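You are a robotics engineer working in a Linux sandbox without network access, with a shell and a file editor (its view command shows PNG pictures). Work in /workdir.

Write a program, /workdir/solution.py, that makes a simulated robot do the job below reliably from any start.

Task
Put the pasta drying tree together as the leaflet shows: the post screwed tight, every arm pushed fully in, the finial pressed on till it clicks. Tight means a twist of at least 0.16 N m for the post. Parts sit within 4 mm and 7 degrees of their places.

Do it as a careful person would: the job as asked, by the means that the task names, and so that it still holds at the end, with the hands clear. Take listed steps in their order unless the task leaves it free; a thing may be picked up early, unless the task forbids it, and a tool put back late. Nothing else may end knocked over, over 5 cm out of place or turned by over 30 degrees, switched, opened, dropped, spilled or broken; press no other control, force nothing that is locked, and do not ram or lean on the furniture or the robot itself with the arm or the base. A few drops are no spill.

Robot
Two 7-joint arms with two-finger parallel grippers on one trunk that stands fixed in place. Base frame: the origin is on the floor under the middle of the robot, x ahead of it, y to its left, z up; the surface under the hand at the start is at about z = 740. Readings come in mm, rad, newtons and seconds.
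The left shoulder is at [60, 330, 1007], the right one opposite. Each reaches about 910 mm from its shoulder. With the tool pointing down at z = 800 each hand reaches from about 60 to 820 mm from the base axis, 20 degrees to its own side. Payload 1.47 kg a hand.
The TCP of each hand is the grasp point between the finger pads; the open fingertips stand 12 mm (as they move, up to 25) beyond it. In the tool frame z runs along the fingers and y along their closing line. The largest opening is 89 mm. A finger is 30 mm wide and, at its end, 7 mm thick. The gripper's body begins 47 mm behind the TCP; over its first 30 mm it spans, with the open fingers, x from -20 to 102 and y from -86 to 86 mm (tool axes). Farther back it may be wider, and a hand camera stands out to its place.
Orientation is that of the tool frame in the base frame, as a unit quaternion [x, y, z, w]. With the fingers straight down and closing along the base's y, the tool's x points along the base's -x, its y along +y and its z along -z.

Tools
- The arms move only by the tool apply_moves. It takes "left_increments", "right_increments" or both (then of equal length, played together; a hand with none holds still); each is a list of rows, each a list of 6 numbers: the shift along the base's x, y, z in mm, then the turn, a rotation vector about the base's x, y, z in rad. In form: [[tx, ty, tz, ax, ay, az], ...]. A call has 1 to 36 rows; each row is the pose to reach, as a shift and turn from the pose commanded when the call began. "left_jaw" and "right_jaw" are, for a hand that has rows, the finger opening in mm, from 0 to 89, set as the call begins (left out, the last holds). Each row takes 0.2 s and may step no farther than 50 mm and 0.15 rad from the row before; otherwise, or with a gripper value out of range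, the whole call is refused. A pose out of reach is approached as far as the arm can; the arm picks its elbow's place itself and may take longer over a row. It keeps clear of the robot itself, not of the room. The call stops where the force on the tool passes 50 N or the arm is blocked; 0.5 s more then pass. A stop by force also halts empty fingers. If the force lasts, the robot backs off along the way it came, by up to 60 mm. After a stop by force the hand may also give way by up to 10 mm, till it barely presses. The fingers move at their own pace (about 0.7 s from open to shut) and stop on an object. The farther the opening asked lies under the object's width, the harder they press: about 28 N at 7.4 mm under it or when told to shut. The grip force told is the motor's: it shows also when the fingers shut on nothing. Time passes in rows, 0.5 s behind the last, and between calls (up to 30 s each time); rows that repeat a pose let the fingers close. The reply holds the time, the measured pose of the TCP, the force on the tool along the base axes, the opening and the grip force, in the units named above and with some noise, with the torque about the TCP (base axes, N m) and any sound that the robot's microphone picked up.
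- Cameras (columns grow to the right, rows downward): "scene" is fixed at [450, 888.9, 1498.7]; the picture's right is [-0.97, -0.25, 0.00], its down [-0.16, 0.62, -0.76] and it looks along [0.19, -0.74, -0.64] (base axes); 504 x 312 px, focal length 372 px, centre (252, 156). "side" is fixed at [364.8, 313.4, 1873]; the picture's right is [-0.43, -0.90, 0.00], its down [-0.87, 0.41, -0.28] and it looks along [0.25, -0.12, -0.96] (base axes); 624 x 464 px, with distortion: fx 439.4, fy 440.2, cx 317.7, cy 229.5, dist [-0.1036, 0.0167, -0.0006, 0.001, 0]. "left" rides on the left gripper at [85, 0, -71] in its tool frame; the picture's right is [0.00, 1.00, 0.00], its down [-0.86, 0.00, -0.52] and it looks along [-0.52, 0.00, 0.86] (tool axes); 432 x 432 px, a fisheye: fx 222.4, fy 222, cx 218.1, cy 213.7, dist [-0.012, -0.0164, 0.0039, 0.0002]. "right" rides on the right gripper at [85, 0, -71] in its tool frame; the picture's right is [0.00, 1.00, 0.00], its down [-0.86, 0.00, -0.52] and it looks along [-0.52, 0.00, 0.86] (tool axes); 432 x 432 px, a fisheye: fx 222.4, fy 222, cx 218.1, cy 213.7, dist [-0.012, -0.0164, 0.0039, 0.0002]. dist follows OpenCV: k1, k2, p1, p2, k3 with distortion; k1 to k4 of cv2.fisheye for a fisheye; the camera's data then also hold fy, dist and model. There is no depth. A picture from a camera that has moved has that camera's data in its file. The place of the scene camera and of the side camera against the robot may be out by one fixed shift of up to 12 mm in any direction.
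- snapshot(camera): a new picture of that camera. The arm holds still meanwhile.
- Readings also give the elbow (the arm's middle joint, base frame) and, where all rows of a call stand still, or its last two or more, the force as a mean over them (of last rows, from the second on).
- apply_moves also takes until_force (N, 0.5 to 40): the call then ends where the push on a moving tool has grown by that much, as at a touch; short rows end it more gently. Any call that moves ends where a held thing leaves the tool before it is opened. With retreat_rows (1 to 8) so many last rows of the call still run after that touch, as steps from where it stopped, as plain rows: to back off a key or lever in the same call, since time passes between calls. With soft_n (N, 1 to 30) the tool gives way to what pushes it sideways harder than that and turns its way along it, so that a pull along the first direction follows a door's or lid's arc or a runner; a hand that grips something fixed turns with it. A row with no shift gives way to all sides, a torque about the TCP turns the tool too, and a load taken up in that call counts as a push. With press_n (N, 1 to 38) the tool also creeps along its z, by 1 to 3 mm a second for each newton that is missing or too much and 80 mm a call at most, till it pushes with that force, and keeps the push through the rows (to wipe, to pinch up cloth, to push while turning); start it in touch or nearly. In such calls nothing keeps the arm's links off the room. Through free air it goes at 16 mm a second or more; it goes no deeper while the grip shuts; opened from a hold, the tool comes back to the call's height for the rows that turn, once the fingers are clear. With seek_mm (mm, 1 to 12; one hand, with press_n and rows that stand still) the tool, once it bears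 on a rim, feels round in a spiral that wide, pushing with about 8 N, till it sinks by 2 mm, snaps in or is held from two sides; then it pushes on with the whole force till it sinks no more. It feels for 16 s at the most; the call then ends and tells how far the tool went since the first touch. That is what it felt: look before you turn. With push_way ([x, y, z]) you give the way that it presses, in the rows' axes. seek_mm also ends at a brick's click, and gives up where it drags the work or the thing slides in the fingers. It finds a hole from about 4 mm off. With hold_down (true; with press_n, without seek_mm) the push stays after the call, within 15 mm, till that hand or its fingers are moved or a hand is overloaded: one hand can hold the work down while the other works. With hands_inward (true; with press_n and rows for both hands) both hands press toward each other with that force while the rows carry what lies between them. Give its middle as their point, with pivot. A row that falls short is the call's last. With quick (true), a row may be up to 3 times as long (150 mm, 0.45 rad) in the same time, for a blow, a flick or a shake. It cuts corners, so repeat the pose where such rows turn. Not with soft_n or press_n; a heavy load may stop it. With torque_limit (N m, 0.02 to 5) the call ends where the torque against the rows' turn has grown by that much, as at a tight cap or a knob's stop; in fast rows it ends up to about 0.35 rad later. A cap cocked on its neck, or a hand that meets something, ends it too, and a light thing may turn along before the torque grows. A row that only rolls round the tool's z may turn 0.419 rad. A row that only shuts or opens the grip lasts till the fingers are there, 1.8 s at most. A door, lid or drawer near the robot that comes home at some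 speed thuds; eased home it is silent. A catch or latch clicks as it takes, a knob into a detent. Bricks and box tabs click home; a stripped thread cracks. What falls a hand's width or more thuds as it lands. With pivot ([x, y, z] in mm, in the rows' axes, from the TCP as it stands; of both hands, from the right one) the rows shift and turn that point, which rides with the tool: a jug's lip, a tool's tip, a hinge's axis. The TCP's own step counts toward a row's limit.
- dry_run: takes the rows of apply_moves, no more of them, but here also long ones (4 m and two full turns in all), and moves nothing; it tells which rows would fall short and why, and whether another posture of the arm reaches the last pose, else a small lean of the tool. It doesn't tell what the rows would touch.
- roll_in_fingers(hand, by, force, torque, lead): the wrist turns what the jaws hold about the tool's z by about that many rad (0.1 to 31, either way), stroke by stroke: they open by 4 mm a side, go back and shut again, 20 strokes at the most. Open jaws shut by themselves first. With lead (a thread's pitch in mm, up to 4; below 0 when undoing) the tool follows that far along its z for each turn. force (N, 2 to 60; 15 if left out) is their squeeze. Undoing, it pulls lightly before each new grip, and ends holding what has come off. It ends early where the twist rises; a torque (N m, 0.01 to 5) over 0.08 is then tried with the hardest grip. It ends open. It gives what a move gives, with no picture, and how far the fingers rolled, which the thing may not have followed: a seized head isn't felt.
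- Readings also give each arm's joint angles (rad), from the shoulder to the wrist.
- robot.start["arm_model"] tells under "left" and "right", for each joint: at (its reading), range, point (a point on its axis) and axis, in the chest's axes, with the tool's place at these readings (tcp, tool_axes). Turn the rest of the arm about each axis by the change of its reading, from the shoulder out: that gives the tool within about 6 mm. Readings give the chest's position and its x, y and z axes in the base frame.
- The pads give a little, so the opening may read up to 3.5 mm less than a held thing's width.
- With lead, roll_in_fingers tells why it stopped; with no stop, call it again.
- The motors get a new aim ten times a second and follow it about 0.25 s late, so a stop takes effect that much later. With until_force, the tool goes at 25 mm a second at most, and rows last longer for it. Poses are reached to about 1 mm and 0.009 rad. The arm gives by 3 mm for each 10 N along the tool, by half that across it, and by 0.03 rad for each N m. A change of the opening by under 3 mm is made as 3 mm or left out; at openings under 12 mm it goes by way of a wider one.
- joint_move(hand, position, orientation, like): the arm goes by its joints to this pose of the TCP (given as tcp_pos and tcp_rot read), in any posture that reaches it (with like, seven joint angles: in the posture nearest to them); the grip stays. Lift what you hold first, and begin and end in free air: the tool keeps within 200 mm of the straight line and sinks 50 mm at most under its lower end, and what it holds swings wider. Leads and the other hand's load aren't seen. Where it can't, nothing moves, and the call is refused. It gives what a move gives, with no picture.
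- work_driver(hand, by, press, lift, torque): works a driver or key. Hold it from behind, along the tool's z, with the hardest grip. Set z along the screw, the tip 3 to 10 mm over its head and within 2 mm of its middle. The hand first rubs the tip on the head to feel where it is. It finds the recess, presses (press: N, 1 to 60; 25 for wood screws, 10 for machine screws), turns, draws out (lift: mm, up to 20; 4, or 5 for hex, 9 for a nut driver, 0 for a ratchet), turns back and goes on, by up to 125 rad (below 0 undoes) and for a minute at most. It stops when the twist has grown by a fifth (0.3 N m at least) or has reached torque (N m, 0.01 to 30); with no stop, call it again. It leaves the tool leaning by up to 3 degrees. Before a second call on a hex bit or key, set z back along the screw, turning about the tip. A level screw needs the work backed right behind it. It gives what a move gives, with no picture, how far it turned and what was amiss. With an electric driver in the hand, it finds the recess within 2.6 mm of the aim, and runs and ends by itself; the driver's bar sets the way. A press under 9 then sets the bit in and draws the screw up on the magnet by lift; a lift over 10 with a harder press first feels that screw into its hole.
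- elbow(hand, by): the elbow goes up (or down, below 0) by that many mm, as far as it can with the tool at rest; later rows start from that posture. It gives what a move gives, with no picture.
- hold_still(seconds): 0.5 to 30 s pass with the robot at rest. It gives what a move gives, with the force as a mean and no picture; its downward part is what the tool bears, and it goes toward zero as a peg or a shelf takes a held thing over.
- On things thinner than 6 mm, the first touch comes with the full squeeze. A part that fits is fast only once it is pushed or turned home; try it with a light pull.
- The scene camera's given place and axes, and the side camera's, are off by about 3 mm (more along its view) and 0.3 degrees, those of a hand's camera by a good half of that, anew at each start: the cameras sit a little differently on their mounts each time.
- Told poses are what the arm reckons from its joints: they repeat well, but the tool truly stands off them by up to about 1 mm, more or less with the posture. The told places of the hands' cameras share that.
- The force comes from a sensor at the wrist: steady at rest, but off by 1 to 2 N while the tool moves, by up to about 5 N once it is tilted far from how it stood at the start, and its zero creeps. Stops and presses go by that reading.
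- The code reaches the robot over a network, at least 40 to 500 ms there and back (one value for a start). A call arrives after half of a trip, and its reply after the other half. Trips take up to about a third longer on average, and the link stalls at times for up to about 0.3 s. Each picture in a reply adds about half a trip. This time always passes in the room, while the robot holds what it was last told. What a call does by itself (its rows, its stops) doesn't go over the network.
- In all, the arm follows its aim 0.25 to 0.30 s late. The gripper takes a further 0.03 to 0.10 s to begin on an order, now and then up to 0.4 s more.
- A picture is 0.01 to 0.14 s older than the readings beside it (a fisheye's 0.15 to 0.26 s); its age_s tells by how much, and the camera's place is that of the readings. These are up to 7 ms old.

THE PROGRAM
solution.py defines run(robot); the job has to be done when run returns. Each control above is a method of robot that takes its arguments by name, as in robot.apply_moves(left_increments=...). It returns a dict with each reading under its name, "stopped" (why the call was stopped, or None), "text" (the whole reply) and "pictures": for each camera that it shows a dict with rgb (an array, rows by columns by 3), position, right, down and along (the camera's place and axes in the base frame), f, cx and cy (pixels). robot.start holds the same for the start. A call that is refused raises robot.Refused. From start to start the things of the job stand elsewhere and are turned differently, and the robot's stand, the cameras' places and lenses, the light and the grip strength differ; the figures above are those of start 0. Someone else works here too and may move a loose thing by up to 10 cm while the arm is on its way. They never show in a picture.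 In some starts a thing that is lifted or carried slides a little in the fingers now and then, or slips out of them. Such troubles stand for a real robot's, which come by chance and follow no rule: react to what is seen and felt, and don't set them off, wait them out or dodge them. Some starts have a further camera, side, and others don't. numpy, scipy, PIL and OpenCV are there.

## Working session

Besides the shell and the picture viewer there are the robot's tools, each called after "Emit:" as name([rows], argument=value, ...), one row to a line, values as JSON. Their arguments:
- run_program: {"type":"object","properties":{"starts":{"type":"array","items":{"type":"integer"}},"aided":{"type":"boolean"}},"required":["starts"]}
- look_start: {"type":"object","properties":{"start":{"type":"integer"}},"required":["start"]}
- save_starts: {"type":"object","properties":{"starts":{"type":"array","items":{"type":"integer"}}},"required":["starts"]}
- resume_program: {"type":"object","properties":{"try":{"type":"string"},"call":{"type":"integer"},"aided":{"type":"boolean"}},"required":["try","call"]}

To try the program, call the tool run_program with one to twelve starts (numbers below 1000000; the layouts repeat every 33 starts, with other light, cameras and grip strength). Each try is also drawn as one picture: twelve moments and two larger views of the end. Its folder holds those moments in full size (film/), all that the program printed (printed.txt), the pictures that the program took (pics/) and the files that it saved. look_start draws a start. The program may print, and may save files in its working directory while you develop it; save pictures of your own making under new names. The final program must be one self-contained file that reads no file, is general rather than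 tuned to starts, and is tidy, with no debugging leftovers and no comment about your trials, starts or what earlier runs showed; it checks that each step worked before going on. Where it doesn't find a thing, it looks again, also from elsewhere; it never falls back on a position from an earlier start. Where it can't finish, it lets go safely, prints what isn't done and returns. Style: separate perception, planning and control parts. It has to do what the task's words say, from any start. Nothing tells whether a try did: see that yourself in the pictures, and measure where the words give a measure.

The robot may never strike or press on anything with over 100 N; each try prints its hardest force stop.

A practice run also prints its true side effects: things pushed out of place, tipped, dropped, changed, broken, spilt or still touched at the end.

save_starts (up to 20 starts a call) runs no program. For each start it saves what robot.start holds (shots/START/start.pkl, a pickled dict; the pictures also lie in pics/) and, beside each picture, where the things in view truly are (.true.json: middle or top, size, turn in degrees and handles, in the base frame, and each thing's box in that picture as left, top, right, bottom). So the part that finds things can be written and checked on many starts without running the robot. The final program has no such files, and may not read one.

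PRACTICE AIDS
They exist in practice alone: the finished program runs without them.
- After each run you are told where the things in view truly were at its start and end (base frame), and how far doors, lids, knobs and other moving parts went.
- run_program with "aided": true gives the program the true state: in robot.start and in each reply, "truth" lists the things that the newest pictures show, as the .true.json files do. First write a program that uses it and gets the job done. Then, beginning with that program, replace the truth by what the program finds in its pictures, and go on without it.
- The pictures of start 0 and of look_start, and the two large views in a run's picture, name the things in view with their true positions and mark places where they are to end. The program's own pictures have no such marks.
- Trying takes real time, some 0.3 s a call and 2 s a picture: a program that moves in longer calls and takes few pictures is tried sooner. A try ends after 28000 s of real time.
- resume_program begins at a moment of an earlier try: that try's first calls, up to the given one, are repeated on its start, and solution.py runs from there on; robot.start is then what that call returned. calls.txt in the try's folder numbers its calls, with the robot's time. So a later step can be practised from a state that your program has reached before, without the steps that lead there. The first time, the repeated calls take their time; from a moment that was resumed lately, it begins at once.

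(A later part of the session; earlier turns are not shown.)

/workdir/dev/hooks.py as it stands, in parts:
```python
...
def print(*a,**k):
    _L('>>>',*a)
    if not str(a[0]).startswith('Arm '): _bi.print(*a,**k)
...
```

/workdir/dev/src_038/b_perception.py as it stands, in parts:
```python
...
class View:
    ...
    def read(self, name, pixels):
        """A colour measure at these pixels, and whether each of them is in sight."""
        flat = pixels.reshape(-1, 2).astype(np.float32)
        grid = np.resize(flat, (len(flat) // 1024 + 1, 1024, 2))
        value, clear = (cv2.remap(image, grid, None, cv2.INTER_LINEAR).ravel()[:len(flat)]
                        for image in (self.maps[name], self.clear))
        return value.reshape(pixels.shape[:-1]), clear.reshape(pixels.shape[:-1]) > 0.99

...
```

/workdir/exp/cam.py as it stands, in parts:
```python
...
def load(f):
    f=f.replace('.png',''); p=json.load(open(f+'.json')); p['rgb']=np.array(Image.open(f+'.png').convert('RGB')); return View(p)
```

```bash
cd /workdir; cat src/a_model.py; cat dev/hooks.py; cat build.sh
```

```text
"""Assemble a wooden pasta drying tree with a two-armed robot.

The program has five parts: the model of the kit and the gripper, perception,
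planning, control, and the job itself. Lengths are in mm, angles in rad, and
places in the robot's base frame unless a name says otherwise.
"""
import copy
import heapq
import itertools
from collections import Counter
from dataclasses import dataclass, replace
from functools import partial

import cv2
import numpy as np
from scipy.spatial.distance import cdist
from scipy.spatial.transform import Rotation

# =============================================================================
# Model: geometry helpers, the kit and the gripper
# =============================================================================

X, Y, UP = np.eye(3)
SIDES = ("left", "right")


class Setback(Exception):
    """A step did not work out; it may be tried again."""


class Refusal(Setback):
    """The robot would not do what was asked, and has not moved."""


class Slip(Setback):
    """A part has left the fingers, its foot being at this place."""

    def __init__(self, part, place):
        super().__init__(f"the {part.shape.name} slipped out of the fingers")
        self.part, self.place = part, place


def unit(vector):
    vector = np.asarray(vector, float)
    return vector / (np.linalg.norm(vector, axis=-1, keepdims=True) + 1e-12)


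def length(vector):
    return np.linalg.norm(vector, axis=-1)


def wrap(angle):
    return (angle + np.pi) % (2 * np.pi) - np.pi


def ramp(value, low, high):
    return np.clip((value - low) / (high - low), 0.0, 1.0)


def level(heading):
    """The horizontal unit vector with this heading."""
    return np.stack([np.cos(heading), np.sin(heading), np.zeros_like(heading)], -1)


def heading_of(vector):
    return np.arctan2(vector[..., 1], vector[..., 0])


def at_height(point, z):
    return np.array([point[0], point[1], z])


def turn(vector):
    return Rotation.from_rotvec(vector).as_matrix()


def turn_vector(rotation):
    return Rotation.from_matrix(rotation).as_rotvec()


def turn_onto(start, goal):
    """The shortest rotation that takes one direction to another."""
    normal = np.cross(start, goal)
    return turn(unit(normal) * np.arctan2(length(normal), start @ goal))


def frame(z, y):
    """The rotation with this z axis and a y axis as near to y as may be."""
    x, z = np.broadcast_arrays(unit(np.cross(y, z)), unit(z))
    return np.stack([x, np.cross(z, x), z], -1)


def pointing(heading, tilt):
    """A hand that leans from straight down toward its camera's heading (or away, below 0)."""
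    return frame(level(heading) * np.sin(tilt) - UP * np.cos(tilt), level(heading - np.pi / 2))


@dataclass(frozen=True, eq=False)
class Pose:
    """Where a turned part is: the middle of its foot and the direction of its axis."""
    foot: np.ndarray
    axis: np.ndarray

    def point(self, along):
        return self.foot + np.multiply.outer(along, self.axis)

    def moved(self, rotation, shift):
        return Pose(rotation @ self.foot + shift, rotation @ self.axis)

    def seen_from(self, rotation, origin):
        return Pose(rotation.T @ (self.foot - origin), rotation.T @ self.axis)

    def shifted(self, shift):
        return Pose(self.foot + shift, self.axis)

    def turned(self, vector, along):
        """The pose after a turn about a point of the axis."""
        axis = turn(vector) @ self.axis
        return Pose(self.point(along) - along * axis, axis)

    def reversed(self, span):
        return Pose(self.point(span), -self.axis)

    @property
    def upright(self):
        return self.axis[2] > 0.9

    @property
    def rotation(self):
        return frame(self.axis, Y if self.upright else UP)


class Shape:
    """A turned part, made of convex pieces that are each a list of (height, radius)."""

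    def __init__(self, name, colour, *pieces, body=None):
        self.name, self.colour = name, colour
        self.pieces = [np.array(piece, float) for piece in pieces]
        self.length, self.radius = np.vstack(self.pieces).max(0)
        self.body = body or self.length     # the length that looks the same end for end

    def radius_at(self, along):
        return np.max([np.interp(along, *piece.T, left=0, right=0) for piece in self.pieces], 0)

    def clouds(self, pose):
        """For each piece, points whose convex hull it is."""
        angles = np.linspace(0, 2 * np.pi, 96 if self.radius > 50 else 48, endpoint=False)
        ring = level(angles) @ turn_onto(UP if pose.axis[2] > 0 else -UP, pose.axis).T
        return [np.vstack([pose.point(along) + radius * ring for along, radius in piece])
                for piece in self.pieces]


TABLE = 740.0
BASE = Shape("base", "pale", [(4, 95), (16.5, 95), (26, 87)])
POST = Shape("post", "pale", [(0, 21), (16, 21), (22, 18)], [(22, 18), (88, 18)],
             [(88, 18), (94, 21), (110, 21)], [(110, 11), (131, 11), (134, 8)], body=110)
HEAD = Shape("head", "dark", [(0, 21), (162, 21)], [(162, 5), (172, 5)], body=162)
FINIAL = Shape("finial", "pale", [(0, 15), (3.5, 15), (8, 11.5)], [(8, 11.5), (12, 11.5)],
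               [(12, 11.5), (17, 14.6), (21, 15.8), (24, 16), (27, 15.5), (30, 13.8), (33, 10.6), (36, 4)])
DOWEL = Shape("arm", "pale", [(0, 4.5), (1.5, 6), (158.5, 6), (160, 4.5)])
LIT_DOWEL = Shape("arm", "bright", *DOWEL.pieces)                           # as it shows against other pale wood
FITTED_DOWEL = Shape("arm", "bright", [(30, 6), (158.5, 6), (160, 4.5)])    # what stands out of the head

BASE_TOP = TABLE + 26
SHOULDER = BASE_TOP + 110            # of the screwed-in post; the head stands on it
HEAD_TOP = SHOULDER + 162
THREAD_TURNS, THREAD_LENGTH = 4, 5.0
STUD_LENGTH, TENON_LENGTH, PEG_LENGTH = 12.0, 24.0, 10.0
HOLE_HEIGHTS = 35.5 + 16.0 * np.arange(8)           # over the head's foot
HOLE_ANGLES = np.radians(135.0) * np.arange(8)      # from the lowest hole
HOLE_RADIUS, HOLE_DEPTH = 6.5, 30.0
ARM_START = HEAD.radius - HOLE_DEPTH                # inner end of a fitted arm, from the axis
ARM_DROOP = 0.033                                   # of a fitted arm, by the play in its hole
REST_HEIGHT = TABLE + 20                            # of an arm's axis on its rest
LEAFLET_WIDTH, LEAFLET_HEIGHT, LEAFLET_LEAN = 420.0, 265.0, 134.0

# How each part can rest: the height of its middle and whether it lies. The usual way comes first.
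# From the third on, the part rests on the base or, if it is an arm, on other arms.
RESTING = {
    BASE: [(TABLE + 13, False)],
    HEAD: [(TABLE + 86, False), (TABLE + 21, True), (BASE_TOP + 21, True)],
    POST: [(TABLE + 21, True), (TABLE + 67, False), (BASE_TOP + 21, True)],
    DOWEL: [(REST_HEIGHT, True), (TABLE + 6, True), (BASE_TOP + 6, True)],
    FINIAL: [(TABLE + 18, False), (TABLE + 16, True), (BASE_TOP + 18, False), (BASE_TOP + 16, True)],
}

FINGER_WIDTH, FINGER_THICKNESS = 30.0, 7.0
CAMERA_IN_TOOL = np.array([85.0, 0.0, -71.0])
CAMERA_TILT = np.radians(31)         # of a hand whose camera looks straight down


def fingertip(opening):
    """How far the fingertips stand beyond the TCP; they swing on links as they shut."""
    return np.sqrt(55.0 ** 2 - (opening / 2 - 9) ** 2) - 30.0


def finger_balls(opening):
    """Balls (x, y, z, radius) in the tool frame that cover the fingers and their links."""
    y, z = opening / 2, fingertip(opening)
    one = [(x, y + 3.5, z - 3.5, 3.5) for x in (-12, -4, 4, 12)]
    one += [(x, y + 6, z - back, 6) for x in (-9.5, 0, 9.5) for back in (13, 23, 33)]
    one += [(0, y + 14, z - 46, 14), (0, y + 26, z - 61, 16), (0, y / 2 + 36, z / 2 - 76, 18)]
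    return np.vstack([one, np.multiply(one, (1, -1, 1, 1))])


BODY_BALLS = np.array([(0, y, -64, 22) for y in (-36, -12, 12, 36)]
                      + [(0, -24, -102, 40), (0, 24, -102, 40), (0, 0, -145, 48)], float)
CAMERA_BALLS = np.array([(86, 0, -78, 23), (66, 0, -106, 14), (48, 0, -124, 14)], float)


def hand_balls(opening):
    return np.vstack([finger_balls(opening), BODY_BALLS, CAMERA_BALLS])


def part_balls(shape, pose):
    along = np.linspace(shape.radius, shape.length - shape.radius, int(shape.length / shape.radius / 1.5) + 1)
    return np.column_stack([pose.point(along), np.full(len(along), 1.2 * shape.radius)])


def place_balls(balls, rotation, position):
    """Balls of the tool frame in the base frame; the poses may be stacked."""
    centres = balls[:, :3] @ np.swapaxes(rotation, -1, -2) + position[..., None, :]
    return np.concatenate([centres, np.broadcast_to(balls[:, 3:], centres.shape[:-1] + (1,))], -1)


@dataclass(frozen=True, eq=False)
class Solid:
    """A box (three half sizes) or a cylinder about its z (radius, half length), with the room it needs."""
    centre: np.ndarray
    rotation: np.ndarray
    half: tuple
    room: float

    def gap(self, balls):
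        local = (balls[..., :3] - self.centre) @ self.rotation
        if len(self.half) == 2:
            local = np.stack([length(local[..., :2]), local[..., 2]], -1)
        over = np.abs(local) - self.half
        return length(np.maximum(over, 0)) + np.minimum(over.max(-1), 0) - balls[..., 3] - self.room


@dataclass(eq=False)
class Part:
    shape: Shape
    pose: Pose = None               # None while its place is not known
    state: str = "loose"            # or "held", or "fitted"
    hole: int = None                # of a fitted arm
    astray: bool = False            # whether it may rest in an unusual way
    doubted: bool = False           # whether a close look has failed to find it at its place

    def lose(self):
        self.state, self.pose, self.hole, self.astray = "loose", None, None, True

    @property
    def middle(self):
        return self.pose.point(self.shape.length / 2)

    def stands_out(self, pose):
        """How far along its axis this pose lies beyond the part's own."""
        return (pose.foot - self.pose.foot) @ self.pose.axis

    def clouds(self):
        return (self.shape if self.hole is None else FITTED_DOWEL).clouds(self.pose)

    def solids(self, room):
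        return [Solid(self.pose.point((piece[0, 0] + piece[-1, 0]) / 2), self.pose.rotation,
                      (piece[:, 1].max(), (piece[-1, 0] - piece[0, 0]) / 2), room)
                for piece in self.shape.pieces]


class World:
    """What is known of the table and the things on it."""

    def __init__(self):
        self.front, self.wall, self.slope = 300.0, 950.0, 0.0
        self.leaflet = None
        self.base, self.post, self.head, self.finial = (Part(shape) for shape in (BASE, POST, HEAD, FINIAL))
        self.arms = [Part(DOWEL) for _ in HOLE_HEIGHTS]
        self.slots = []             # poses of arms on the rests, also of those taken since
        self.hole_heading = None    # of the lowest hole in the fitted head
        self.arms_doubted = False   # whether a close look has not borne out which holes are filled
        self.mirages = []           # (shape, middle) of finds that a close look has not borne out

    @property
    def kit(self):
        return [self.base, self.head, self.post, *self.arms, self.finial]

    def parts(self, *states):
        return [part for part in self.kit if part.state in states and part.pose is not None]

    def tree(self):
        return [self.base] + self.parts("fitted")

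    def fitted_arms(self):
        return [arm for arm in self.arms if arm.state == "fitted"]

    def loose_top(self):
        """The height over which a hand passes anything loose, wherever that has been put."""
        return TABLE + (185 if self.head.state == "loose" else 75)

    def on_axis(self, z):
        return at_height(self.base.pose.foot, z)

    def arm_pose(self, hole, heading=None):
        """The pose of an arm that is fully in this hole, as the head stands or while the hole has this heading."""
        heading = self.hole_heading + HOLE_ANGLES[hole] if heading is None else heading
        return Pose(self.on_axis(SHOULDER + HOLE_HEIGHTS[hole]) + ARM_START * level(heading), level(heading))

    def place_tree(self, middle):
        """Put the base here, and with it all that is fitted to it."""
        self.base.pose = Pose(at_height(middle, TABLE), UP)
        for part, z in ((self.post, BASE_TOP), (self.head, SHOULDER), (self.finial, HEAD_TOP)):
            if part.state == "fitted":
                part.pose = Pose(self.on_axis(z), UP)
        self.turn_head(self.hole_heading)

    def catch(self, part, place):
        """A part that slips out right over its pin is taken to be on it, until a look or a touch tells otherwise."""
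        due = [other for other in (self.post, self.head, self.finial) if other.state != "fitted"][:1]
        if part in due and self.base.pose is not None and length((place - self.base.pose.foot)[:2]) < 8:
            part.state = "fitted"
            self.place_tree(self.base.pose.foot)

    def turn_head(self, hole_heading):
        self.hole_heading = hole_heading
        for arm in self.fitted_arms():
            seat = self.arm_pose(arm.hole)
            arm.pose = Pose(seat.foot, unit(seat.axis - ARM_DROOP * UP))

    def inside_table(self, spots):
        """How far spots are from the table's front edge and from the wall."""
        x = spots[..., 0] - self.slope * spots[..., 1]
        return np.minimum(x - self.front, self.wall - x)

    def rests(self):
        solids = []
        for slot in self.slots:
            rotation, middle = frame(UP, np.cross(UP, slot.axis)), slot.point(DOWEL.length / 2)
            solids.append(Solid(at_height(middle, TABLE), rotation, (56, 24, 5), 0.5))
            solids += [Solid(at_height(middle + side * slot.axis, TABLE), rotation, (7, 24, 21), 1.5)
                       for side in (-56, 56)]
        return solids

    def furniture(self):
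        solids = [Solid(np.array([self.wall + 500, 0, TABLE]), turn(-np.arctan(self.slope) * UP),
                        (500, 2000, 2000), 25)]
        if self.leaflet is not None:
            edge, heading = self.leaflet
            rise = LEAFLET_LEAN * level(heading) + LEAFLET_HEIGHT * UP
            rotation = frame(rise, level(heading + np.pi / 2))
            solids.append(Solid(edge + rise / 2 + 50 * rotation[:, 0], rotation,
                                (50, LEAFLET_WIDTH / 2, length(rise) / 2), 10))
        return solids


# dev hooks: log, record, replay.  /workdir/dev/resume.json = {"try":..., "call":...} replays that try's replies first
import pickle as _pk, json as _js, os as _os, time as _tm, traceback as _tb, functools as _ft
np.set_printoptions(precision=1, suppress=True, linewidth=220)
_T={}; _N=[0]; _clock=[0]
import builtins as _bi
_LOG=[None]
def _L(*a):
    if _LOG[0] is None: _LOG[0]=open(_T.get('logfile','log.txt'),'w')
    _bi.print(f'[{_N[0]} {_clock[0]:.0f}]',*a,flush=True,file=_LOG[0])
def print(*a,**k):
    _L('>>>',*a)
    if not str(a[0]).startswith('Arm '): _bi.print(*a,**k)
class _Rec:
    def __init__(s,robot,replay=None,upto=None):
        s.r=robot; s.old=[]; s.f=open('rec.pkl','wb') if robot else None
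        s.Refused=robot.Refused if robot else type('Refused',(Exception,),{})
        if replay:
            with open(f'/workdir/runs/{replay}/rec.pkl','rb') as f:
                try:
                    while True: s.old.append(_pk.load(f))
                except EOFError: pass
            s.start=s.old.pop(0)
            if upto is not None: s.old=[o for o in s.old if o[3]<=upto]
        else: s.start=robot.start
        if s.f: _pk.dump(s.start,s.f)
        s.note(s.start)
    def note(s,r):
        _clock[0]=r.get('clock',_clock[0])
        if r.get('truth'): _T['all']=r['truth']
    def __getattr__(s,name):
        def call(**k):
            if s.old:
                n0,k0,r,_N[0]=s.old.pop(0)
                if n0!=name: raise SystemExit(f'replay diverged at {_N[0]}: {n0} vs {name}')
            elif s.r is None: raise SystemExit('replay ended')
            else:
                try: r=getattr(s.r,name)(**k); _N[0]+=1
                except s.Refused as e: r=str(e)
            if s.f: _pk.dump((name,k,r,_N[0]),s.f); s.f.flush()
            if isinstance(r,str): _L('REFUSED',name,r,{a:np.array(b) for a,b in k.items() if 'incr' not in a}); raise s.Refused(r)
            s.note(r)
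            h=k.get('hand') or k.get('camera') or ('left' if 'left_increments' in k else 'right')
            if name=='snapshot': _L('  snap',h); _T['pic']=r['pictures'][h]
            else: _L(' ',h[0].upper(),'J' if name=='joint_move' else len(k[h+'_increments']),np.array(r[h+'_tcp_pos']),'F',np.array(r[h+'_contact_force']),'Tz',r[h+'_ft_torque'][2],'w',r[h+'_gripper_width'],*[f'{a[:6]}={b}' for a,b in k.items() if a in('until_force','press_n','seek_mm','torque_limit')],'STOP '+r['stopped'][:70] if r['stopped'] else '','HEARD '+str(r['heard']) if r.get('heard') else '',
                *(['Jerr',np.abs(np.array(r[h+'_joint angles'])-k['like']).max().round(2)] if name=='joint_move' else []))
            return r
        return call
_NAME={'base':'round tree base','post':'post','head':'drilled head','finial':'ball finial','arm':'dowel arm'}
def _err(shape,pose):
    c=pose.point(19 if shape is BASE else shape.length/2); C=[np.array(t['centre']) for t in _T.get('all',[]) if t['name']==_NAME[shape.name]]
    return '' if not C else 'ERR '+str(min((c-x for x in C),key=length))
def _wrap(owner,name,after):
    f=owner[name] if isinstance(owner,dict) else getattr(owner,name)
    def g(*a,**k):
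        r=f(*a,**k); after(r,*a,**k); return r
    owner.__setitem__(name,g) if isinstance(owner,dict) else setattr(owner,name,staticmethod(g) if isinstance(owner.__dict__[name],staticmethod) else g)
_quiet=[0]
def _fp(r,views,shape,pose,ways,pivot=None,span=None):
    if _T.get('show'): _T['show'](_N[0],views,shape,pose,r)
    if not _quiet[0]: _L('    fit',shape.name,'share %.2f'%r[1],'moved',r[0].foot-pose.foot,'turn %.1f'%np.degrees(length(r[0].axis-pose.axis)),'at',r[0].foot,_err(shape,r[0]))
_wrap(globals(),'fit_part',_fp)
_find=find_parts
def find_parts(views,shape,spots,height,lying,count=1):
    _quiet[0]+=1; r=_find(views,shape,spots,height,lying,count); _quiet[0]-=1
    _L('    find',shape.name,round(height),*[f'| {s:.2f} {p.point(shape.length/2)[:2]} {_err(shape,p)}' for s,p in r]); return r
_wrap(globals(),'fit_hole',lambda r,v,p,k,h:_L('    hole',k,'turn %.1f rise %.1f share %.2f'%(np.degrees(r[0]-h),r[1],r[2])))
_wrap(globals(),'find_hole_pattern',lambda r,*a:_L('    pattern %.0f margin %.2f'%(np.degrees(r[0]),r[1]),[t['yaw']+180 for t in _T.get('all',[]) if 'head' in t['name']]))
_wrap(globals(),'find_camera_place',lambda r,*a:_L('    camera',r))
_wrap(globals(),'find_table_edges',lambda r,*a:_L('    edges',np.array(r)))
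_wrap(globals(),'find_leaflet',lambda r,*a:_L('    leaflet',r))
_wrap(globals(),'find_arm_pattern',lambda r,v,w:_L('    armpattern %.0f was %.0f'%(np.degrees(r[0]),np.degrees(w.hole_heading)%360),r[1]))
_wrap(globals(),'plan_site',lambda r,w,s:_L('site',w.base.pose.foot,'->',r[0],[p.shape.name for p in r[1]],r[2]))
_wrap(Eyes,'locate_arm',lambda r,s,v,a:_L('    arm',a.hole,r and round(a.stands_out(r),1)))
_wrap(Eyes,'survey',lambda r,s,v:_L('    survey',{a.hole:round(float(p),1) for a,p in r.items()},_err(BASE,s.world.base.pose)))
_wrap(Eyes,'triangulate',lambda r,s,v,p:_L('    triangulated',p.shape.name,p.middle,p.pose.axis*100,_err(p.shape,p.pose)))
_wrap(Job,'touch_top',lambda r,*a:_L('    proud',r))
_wrap(Job,'push_in',lambda r,h,*a:_L('    short %.1f'%r,h.part.shape.name))
def _before(owner,name,say):
    f=getattr(owner,name)
    def g(*a,**k): _L(*say(*a,**k)); return f(*a,**k)
    setattr(owner,name,g)
_before(Job,'close_on',lambda s,g,drag=None:('GRASP',g.hand.side,g.part.shape.name,g.part.middle,'tilt',g.hold.tilt,'drop',g.hold.drop,'sense',g.hold.sense,'cost %.1f'%g.cost))
for _n in('take_stock','stand_post','screw_post','fit_head','fit_arm','push_arm','fit_finial','press_finial','look_over','inspect','finish','tighten','shift'): _before(Job,_n,lambda s,*a,_n=_n,**k:('==',_n))
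if _os.path.exists('/workdir/dev/stress.json') and not _T.get('replay'):
    _SP=_js.load(open('/workdir/dev/stress.json')); _SC=Counter(); _SK={}
    _take=Job.take
    def _take2(s,g):
        n=g.part.shape.name; _SC[n]+=1; _SK.clear()
        if _SC[n] in _SP.get(n,{}).get('pin',[]): _SK['pin']=s.world
        if _SC[n] in _SP.get(n,{}).get('carries',[]):
            _SK['left']=int(np.random.default_rng(int(abs(g.part.middle[0])*10)).integers(*_SP[n]['calls']))
        return _take(s,g)
    Job.take=_take2
    _hcall=Hand.call
    def _hcall2(s,control,**k):
        r=_hcall(s,control,**k)
        if s.part and control!='snapshot' and 'pin' in _SK and _SK['pin'].base.pose is not None:
            f=s.held_pose.foot; d=length((f-_SK['pin'].base.pose.foot)[:2]); sh=s.part.shape
            if (d<12 if sh is DOWEL else d<1.5 and f[2]<{POST:BASE_TOP,HEAD:SHOULDER,FINIAL:HEAD_TOP}[sh]+60): _SK['left']=1
        if s.part and control!='snapshot' and 'left' in _SK:
            _SK['left']-=1
            if _SK['left']<=0:
                _SK.clear(); _L('!!! test drop',s.part.shape.name); _bi.print('(test drop)')
                for jaw in (min(s.width+22,89),0): _hcall(s,'apply_moves',**{s.side+'_increments':[[0.]*6]*2,s.side+'_jaw':float(jaw)})
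        return r
    Hand.call=_hcall2
_run=run
def run(robot):
    cfg=_js.load(open('/workdir/dev/resume.json')) if 'arm_model' not in robot.start else {}
    _run(_Rec(robot,cfg.get('try'),cfg.get('call')))
#!/bin/sh
# ./build.sh -> clean solution.py ; ./build.sh dev -> with logging hooks
cd /workdir; cat src/[a-e]_*.py > solution.py
[ "$1" = dev ] && printf '\n\nexec(compile(open("/workdir/dev/hooks.py").read(), "hooks.py", "exec"))\n' >> solution.py
python3 -m py_compile solution.py && wc -l solution.py
```

```bash
cd /workdir; cp solution.py dev/solution_038.py; ls dev/stress.json dev/resume.json 2>&1; ./build.sh dev; tail -3 solution.py
```

```text
ls: cannot access 'dev/stress.json': No such file or directory
ls: cannot access 'dev/resume.json': No such file or directory
2602 solution.py


exec(compile(open("/workdir/dev/hooks.py").read(), "hooks.py", "exec"))
```

Emit:
run_program(starts=[101], aided=true)

```text
start 101: the program ran to its end; ended at 719 s after 414 calls; force stops 0; side effects: none; picture: runs/039_start101/film.png
truly, at the start (base frame, mm): round tree base middle [617.0, 41.0, 759.0], turned -69.0 degrees; drilled head middle [839.0, -55.0, 826.0], turned -79.0 degrees; dowel arm middle [585.0, 426.0, 760.0], turned -80.0 degrees; dowel arm middle [592.0, -228.0, 760.0], turned -77.0 degrees; dowel arm middle [628.0, 433.0, 760.0], turned -80.0 degrees; dowel arm middle [635.0, -218.0, 760.0], turned -77.0 degrees; dowel arm middle [671.0, 441.0, 760.0], turned -80.0 degrees; dowel arm middle [678.0, -208.0, 760.0], turned -77.0 degrees; dowel arm middle [715.0, 448.0, 760.0], turned -80.0 degrees; dowel arm middle [721.0, -199.0, 760.0], turned -77.0 degrees; post middle [895.0, 97.0, 761.0], turned 145.0 degrees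; ball finial middle [555.0, 261.0, 758.0], turned -145.0 degrees; dowel rest middle [656.0, -213.0, 750.0], turned -77.0 degrees; dowel rest middle [650.0, 437.0, 750.0], turned -80.0 degrees
truly, at the end (base frame, mm): round tree base middle [541.0, 10.0, 759.0], turned -83.0 degrees; drilled head middle [541.0, 10.0, 962.0], turned -130.0 degrees; dowel arm middle [588.0, 66.0, 909.0], turned 50.0 degrees; dowel arm middle [613.0, 16.0, 990.0], turned 6.0 degrees; dowel arm middle [536.0, 81.0, 958.0], turned -86.0 degrees; dowel arm middle [487.0, 56.0, 1006.0], turned 140.0 degrees; dowel arm middle [596.0, -36.0, 942.0], turned -40.0 degrees; dowel arm middle [496.0, -45.0, 974.0], turned -130.0 degrees; dowel arm middle [470.0, 3.0, 926.0], turned 6.0 degrees; dowel arm middle [546.0, -61.0, 1022.0], turned -87.0 degrees; post middle [541.0, 10.0, 833.0], turned 27.0 degrees; ball finial middle [541.0, 10.0, 1056.0], turned -175.0 degrees
The post is tight, at 0.37 N m.
The finial has clicked.
The tree is put together.
```

```bash
cd /workdir; ./build.sh; md5sum solution.py dev/solution_038.py; sed -n 1,90p runs/039_start101/log.txt | cut -c1-200; head -40 runs/039_start101/calls.txt | tr '\n' ';'
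```

```text
2599 solution.py
08c617ab6ef03cd50615a33242345b11  solution.py
08c617ab6ef03cd50615a33242345b11  dev/solution_038.py
[0 0] == take_stock
[1 4]   L J [ 354.3  290.5 1145.2] F [-0.3  0.4 -0.5] Tz -0.03 w 88.9   Jerr 0.01
[2 8]   R J [ 354.2 -290.1 1144.9] F [-0.2 -0.1 -0.1] Tz 0.01 w 88.9   Jerr 0.02
[3 8]   snap left
[3 8]     camera [ 83.6   0.5 -67.3]
[4 8]   snap right
[4 8]     camera [ 84.4   1.7 -67.6]
[4 8]     edges [ 438. 1146.    0.]
[4 8]     leaflet (array([838., 516., 740.]), np.float64(-0.017453292519943295))
[4 8]     find base 753 | 1.96 [616.8  42.8] ERR [-0.2  1.8  0. ]
[4 8]     find head 826 | 1.76 [838.9 -53.4] ERR [-0.1  1.6  0. ]
[4 8]     find post 761 | 1.75 [893.6  99. ] ERR [-1.4  2.   0. ]
[4 8]     find arm 760 | 1.96 [ 719.9 -197.6] ERR [-1.1  1.4  0. ] | 1.96 [ 591.6 -226.5] ERR [-0.4  1.5  0. ] | 1.96 [ 634.6 -218. ] ERR [-0.4  0.   0. ] | 1.94 [ 677.4 -208.7] ERR [-0.6 -0.7  0. ] |
[4 8]     find finial 758 | 1.73 [554.9 262.6] ERR [-0.1  1.6  0. ]
[4 8] == stand_post
[4 8] site [616.8  42.8 740. ] -> [540.  10. 740.] [] True
[4 8] GRASP left base [616.8  42.8 753. ] tilt 0 drop 7.5 sense 0 cost 0.3
[5 14]   L J [617.   42.9 949.8] F [ 0.1  0.1 -0.2] Tz 0.0 w 88.9   Jerr 0.02
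[6 16]   L 1 [616.8  42.8 950.2] F [-0.2  0.  -0.1] Tz 0.0 w 29.9  
[7 16]   snap left
[7 16]     fit base share 1.00 moved [ 0.2 -0.5  0. ] turn 0.0 at [617.   42.3 740. ] ERR [0.  1.3 0. ]
[8 18]   L 6 [617.2  42.4 842.8] F [-0.3  0.  -0.1] Tz 0.01 w 29.6  
[9 18]   snap left
[9 18]     fit base share 1.00 moved [ 0.5 -0.7  0. ] turn 0.0 at [617.5  41.7 740. ] ERR [0.5 0.7 0. ]
[9 18]     fit finial share 0.97 moved [-1.  1.  0.] turn 0.0 at [554.  263.6 740. ] ERR [-1.   2.6  0. ]
[10 19]   L 2 [617.6  41.8 843.4] F [-0.4 -0.1  0. ] Tz 0.0 w 29.6  
[11 23]   L 15 [617.4  41.3 793.3] F [-0.1 -0.1 -0.1] Tz -0.01 w 29.6 until_=4  
[12 24]   L 1 [617.4  41.4 793.4] F [-0.2  0.1  0. ] Tz 0.0 w 7.5  
[13 28]   L 10 [539.9  10.  793.1] F [-0.5  0.2  0. ] Tz 0.0 w 7.5  
[14 30]   L 1 [540.2   9.9 792.9] F [-0.2  0.  -0.3] Tz 0.0 w 26.0  
[15 32]   L 8 [539.   10.8 949.8] F [-0.4  0.   0.1] Tz 0.0 w 26.0  
[16 32]   snap left
[16 32]     fit base share 1.00 moved [1.2 0.  0. ] turn 0.0 at [541.2  10.3 740. ] ERR [-0.8  1.3  0. ]
[16 32] site [541.2  10.3 740. ] -> [541.2  10.3 740. ] [] True
[16 32] GRASP left post [893.6  99.  761. ] tilt 58 drop 10 sense -1 cost 2.5
[17 36]   L J [809.9 137.9 950.8] F [-0.6 -0.2 -0.1] Tz 0.07 w 26.0   Jerr 0.14
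[18 37]   L 1 [810.  138.2 950.6] F [-0.6  0.   0. ] Tz 0.05 w 61.9  
[19 37]   snap left
[19 37]     fit post share 1.00 moved [ 1.8 -1.9  0. ] turn 0.4 at [956.1  68.8 761. ] ERR [0.6 0.5 0. ]
[19 37]     fit post share 0.83 moved [ 2.2 -1.3  0. ] turn 0.4 at [856.8 115.9 761. ] ERR [22.3 -9.8  0. ]
[19 37]     fit post share 0.46 moved [5.9 0.8 0. ] turn 3.1 at [838.8 128.1 761. ] ERR [ 2.9 -0.4  0. ]
[20 40]   L 8 [874.8 107.2 826.8] F [-0.6 -0.1  0.1] Tz 0.06 w 61.9  
[21 40]   snap left
[21 40]     fit post share 1.00 moved [-0.1 -0.8  0. ] turn 0.1 at [956.   67.9 761. ] ERR [ 0.5 -0.4  0. ]
[21 40]     fit post share 0.90 moved [-0. -1.  0.] turn 0.0 at [856.7 114.9 761. ] ERR [ 22.3 -10.7   0. ]
[21 40]     fit post share 0.37 moved [ 2.1 -2.   0. ] turn 0.0 at [837.1 124.2 761. ] ERR [ 2.7 -1.5  0. ]
[22 41]   L 2 [873.6 106.8 826.8] F [-0.5  0.2 -0.1] Tz 0.04 w 61.9  
[23 45]   L 16 [899.1  94.5 776.9] F [-0.4  0.  -0.2] Tz 0.04 w 61.9 until_=4  
[24 46]   L 1 [899.1  94.5 776.9] F [-0.7  0.2  0. ] Tz 0.05 w 35.9  
[25 48]   L 2 [898.8  95.  794.9] F [-0.6 -0.2 -0.9] Tz 0.06 w 35.9  
[26 50]   L 10 [809.3 138.2 950.3] F [-0.5  0.1 -1. ] Tz 0.04 w 35.9  
[27 52]   L J [777.9  99.1 992.9] F [-0.2 -0.4 -0.8] Tz 0.06 w 35.9   Jerr 0.01
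[28 54]   L J [553.   22.  987.9] F [-0.1 -0.2 -0.4] Tz 0.0 w 35.9   Jerr 0.01
[29 54]   snap left
[29 54]     fit base share 0.98 moved [-0.1 -0.7  0. ] turn 0.0 at [541.2   9.6 740. ] ERR [-0.8  0.6  0. ]
[30 56]   L 2 [551.8  21.2 987.7] F [-0.4 -0.2 -0.6] Tz 0.0 w 35.9  
[31 58]   L 7 [551.9  21.1 868.7] F [-0.1 -0.3 -0.5] Tz -0.02 w 35.9  
[32 58]   snap left
[32 58]     fit post share 0.89 moved [-0.1  0.1  0.1] turn 0.0 at [540.6  10.2 805.9] ERR [-0.4 -0.1 -0.1]
[32 58]     fit post share 0.90 moved [-0.   0.   6.2] turn 0.0 at [540.6  10.1 806.1] ERR [-0.4 -0.1  0.1]
[32 58]     fit post share 0.32 moved [-0.1  0.1  5.9] turn 0.0 at [540.6  10.2 799.7] ERR [-0.4 -0.  -6.3]
[32 58]     fit post share 0.31 moved [-0.   0.   8.1] turn 0.0 at [540.6  10.2 795.9] ERR [ -0.4  -0.1 -10.1]
[32 58]     fit post share 0.88 moved [0.2 0.2 0.1] turn 0.4 at [540.8  10.3 806. ] ERR [-0.5 -0.2 -0. ]
[32 58]     fit base share 0.95 moved [0.  0.2 0. ] turn 0.0 at [541.2   9.8 740. ] ERR [-0.8  0.8  0. ]
[33 60]   L 2 [552.3  21.1 868.7] F [-0.2 -0.1 -0.5] Tz 0.0 w 35.9  
[34 64]   L 26 [552.6  20.7 833.7] F [ 0.6 -0.2  0.6] Tz 0.0 w 35.9 until_=4 STOP stopped in row 21 (left hand): the force on the tool changed by as muc 
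[34 64]     short 0.1 post
[35 65]   L 1 [552.6  20.7 833.7] F [0.2 0.2 0.3] Tz 0.01 w 54.1  
[36 67]   L 5 [567.   35.3 903.2] F [ 0.1 -0.3  0. ] Tz -0.03 w 54.1  
[37 69]   L 4 [576.4  45.  949.3] F [0.  0.1 0.3] Tz -0.01 w 54.1  
[37 69] == screw_post
[38 70]   L J [ 566.3   37.1 1012.7] F [ 0.  -0.5  0.2] Tz -0.04 w 54.1   Jerr 0.01
[39 71]   L J [540.9  10.4 949.8] F [ 0.2  0.3 -0.1] Tz 0.0 w 54.1   Jerr 0.01
[40 72]   L 1 [540.8   9.6 949.9] F [-0.1  0.1  0. ] Tz 0.01 w 61.9  
[41 72]   snap left
[41 72]     fit base share 1.00 moved [0.1 0.3 0. ] turn 0.0 at [541.3  10.1 740. ] ERR [0.3 1.1 0. ]
[42 74]   L 2 [541.5  10.4 949.8] F [ 0.1  0.  -0.1] Tz 0.0 w 61.9  
[43 77]   L 14 [541.3  10.2 885.9] F [ 0.  -0.1  0. ] Tz 0.0 w 61.9 until_=5  
[44 79]   L 6 [541.2  10.1 886.2] F [-0.1  0.3  0.1] Tz 0.0 w 61.9  
[45 81]   L 1 [541.2  10.  886.4] F [-0.2  0.3  0.2] Tz 0.0 w 41.6  
[46 82]   L 1 [541.2  10.  886.4] F [-0.4  0.6  2.2] Tz -0.01 w 41.6  
[47 85]   L 15 [541.3   9.7 885.4] F [ 0.4 -0.5  0.5] Tz -0.02 w 41.6  
[48 86]   L 1 [541.1   9.8 885.1] F [-0.4 -0.1  0.1] Tz 0.01 w 59.5  
[49 90]   L 15 [541.3  10.  885.1] F [-0.3  0.3  0.1] Tz 0.0 w 59.5  
[50 92]   L 1 [541.4  10.  885.3] F [-0.3  0.1  0.3] Tz 0.0 w 42.1  
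[51 92]   L 1 [541.4  10.  885.3] F [-0.8  0.5  2.2] Tz 0.0 w 42.1  
[52 96]   L 15 [541.2   9.8 883.8] F [0.1 0.3 0.2] Tz -0.04 w 42.1  
[53 97]   L 1 [541.2   9.8 883.8] F [-0.3  0.1  0. ] Tz 0.0 w 59.5  
[54 101]   L 15 [541.6  10.3 883.8] F [-0.1 -0.1  0.4] Tz -0.01 w 59.5  
[55 102]   L 1 [541.3  10.3 883.8] F [0.  0.3 0.5] Tz 0.02 w 41.1  
1 3.9 s joint_move;2 7.8 s joint_move;3 8.0 s snapshot;4 8.3 s snapshot;5 14.1 s joint_move;6 15.6 s apply_moves;7 15.7 s snapshot;8 18.0 s apply_moves;9 18.1 s snapshot;10 19.4 s apply_moves;11 23.1 s apply_moves;12 24.4 s apply_moves;13 27.9 s apply_moves;14 30.0 s apply_moves;15 32.3 s apply_moves;16 32.4 s snapshot;17 35.5 s joint_move;18 36.8 s apply_moves;19 37.0 s snapshot;20 39.5 s apply_moves;21 39.7 s snapshot;22 41.1 s apply_moves;23 45.0 s apply_moves;24 46.3 s apply_moves;25 47.5 s apply_moves;26 50.2 s apply_moves;27 51.9 s joint_move;28 54.5 s joint_move;29 54.6 s snapshot;30 55.9 s apply_moves;31 58.0 s apply_moves;32 58.1 s snapshot;33 59.5 s apply_moves;34 64.3 s apply_moves;35 65.4 s apply_moves;36 67.1 s apply_moves;37 68.6 s apply_moves;38 69.8 s joint_move;39 71.2 s joint_move;40 72.3 s apply_moves;
```

```bash
cd /workdir; cat > dev/t_slips.py <<'EOF'
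import pickle,glob,os,sys,numpy as np
from scipy.spatial.transform import Rotation
rows=[]
for d in sorted(glob.glob('/workdir/runs/0[2-3]*_start*')):
    if not os.path.exists(d+'/rec.pkl') or not os.path.exists(d+'/printed.txt'): continue
    txt=open(d+'/printed.txt').read()
    if 'slipped' not in txt or 'test drop' in txt: continue
    recs=[]
    with open(d+'/rec.pkl','rb') as f:
        try:
            while True:
                r=pickle.load(f)
                if isinstance(r,tuple) and isinstance(r[2],dict): r[2].pop('pictures',None)
                recs.append(r)
        except Exception: pass
    prev=recs[0]; since={'left':0,'right':0}; z0={'left':0,'right':0}
    for name,k,r,n in recs[1:]:
        if not isinstance(r,dict): continue
        for s in('left','right'):
            if s+'_gripper_width' not in r: continue
            w0,w1=prev[s+'_gripper_width'],r[s+'_gripper_width']
            if k.get(s+'_jaw')==0: since[s]=r['clock']; z0[s]=r[s+'_tcp_pos'][2]
            if (w0>8 and w1<w0-4.5 and s+'_jaw' not in k and prev[s+'_finger_force']>10 and name!='x' and r['clock']-since[s]>0 and w0<45):
                print(os.path.basename(d),n,name[:5],s,'w %.1f->%.1f'%(w0,w1),'grip %.0f N'%prev[s+'_finger_force'],'held %.0f..%.0f s'%(prev['clock']-since[s],r['clock']-since[s]),'z %.0f->%.0f'%(prev[s+'_tcp_pos'][2],r[s+'_tcp_pos'][2]),'|',str(r.get('stopped'))[:70])
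        prev={**prev,**r}
EOF
python3 dev/t_slips.py
```

```text
020_start29 26 apply left w 35.9->0.0 grip 28 N held 1..3 s z 792->904 | stopped in row 6 (left hand): the held thing left the tool; the comman
034_start70 181 apply right w 11.5->0.0 grip 28 N held 0..2 s z 777->795 | stopped in row 2 (right hand): the held thing left the tool; the comma
035_start83 179 apply left w 11.6->0.0 grip 27 N held 0..1 s z 777->795 | stopped in row 2 (left hand): the held thing left the tool; the comman
037_start73 101 apply right w 41.7->2.8 grip 28 N held 1..3 s z 916->978 | stopped in row 4 (right hand): the held thing left the tool; the comma
037_start86 185 apply right w 11.5->0.0 grip 28 N held 1..3 s z 796->843 | stopped in row 4 (right hand): the held thing left the tool; the comma
037_start86 271 apply left w 11.5->0.0 grip 28 N held 1..2 s z 795->844 | stopped in row 4 (left hand): the held thing left the tool; the comman
037_start86 289 apply left w 11.5->0.0 grip 28 N held 0..1 s z 778->796 | stopped in row 2 (left hand): the held thing left the tool; the comman
037_start86 346 apply left w 11.5->0.0 grip 28 N held 14..16 s z 1007->1007 | stopped in row 4 (left hand): the held thing left the tool; the comman
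```

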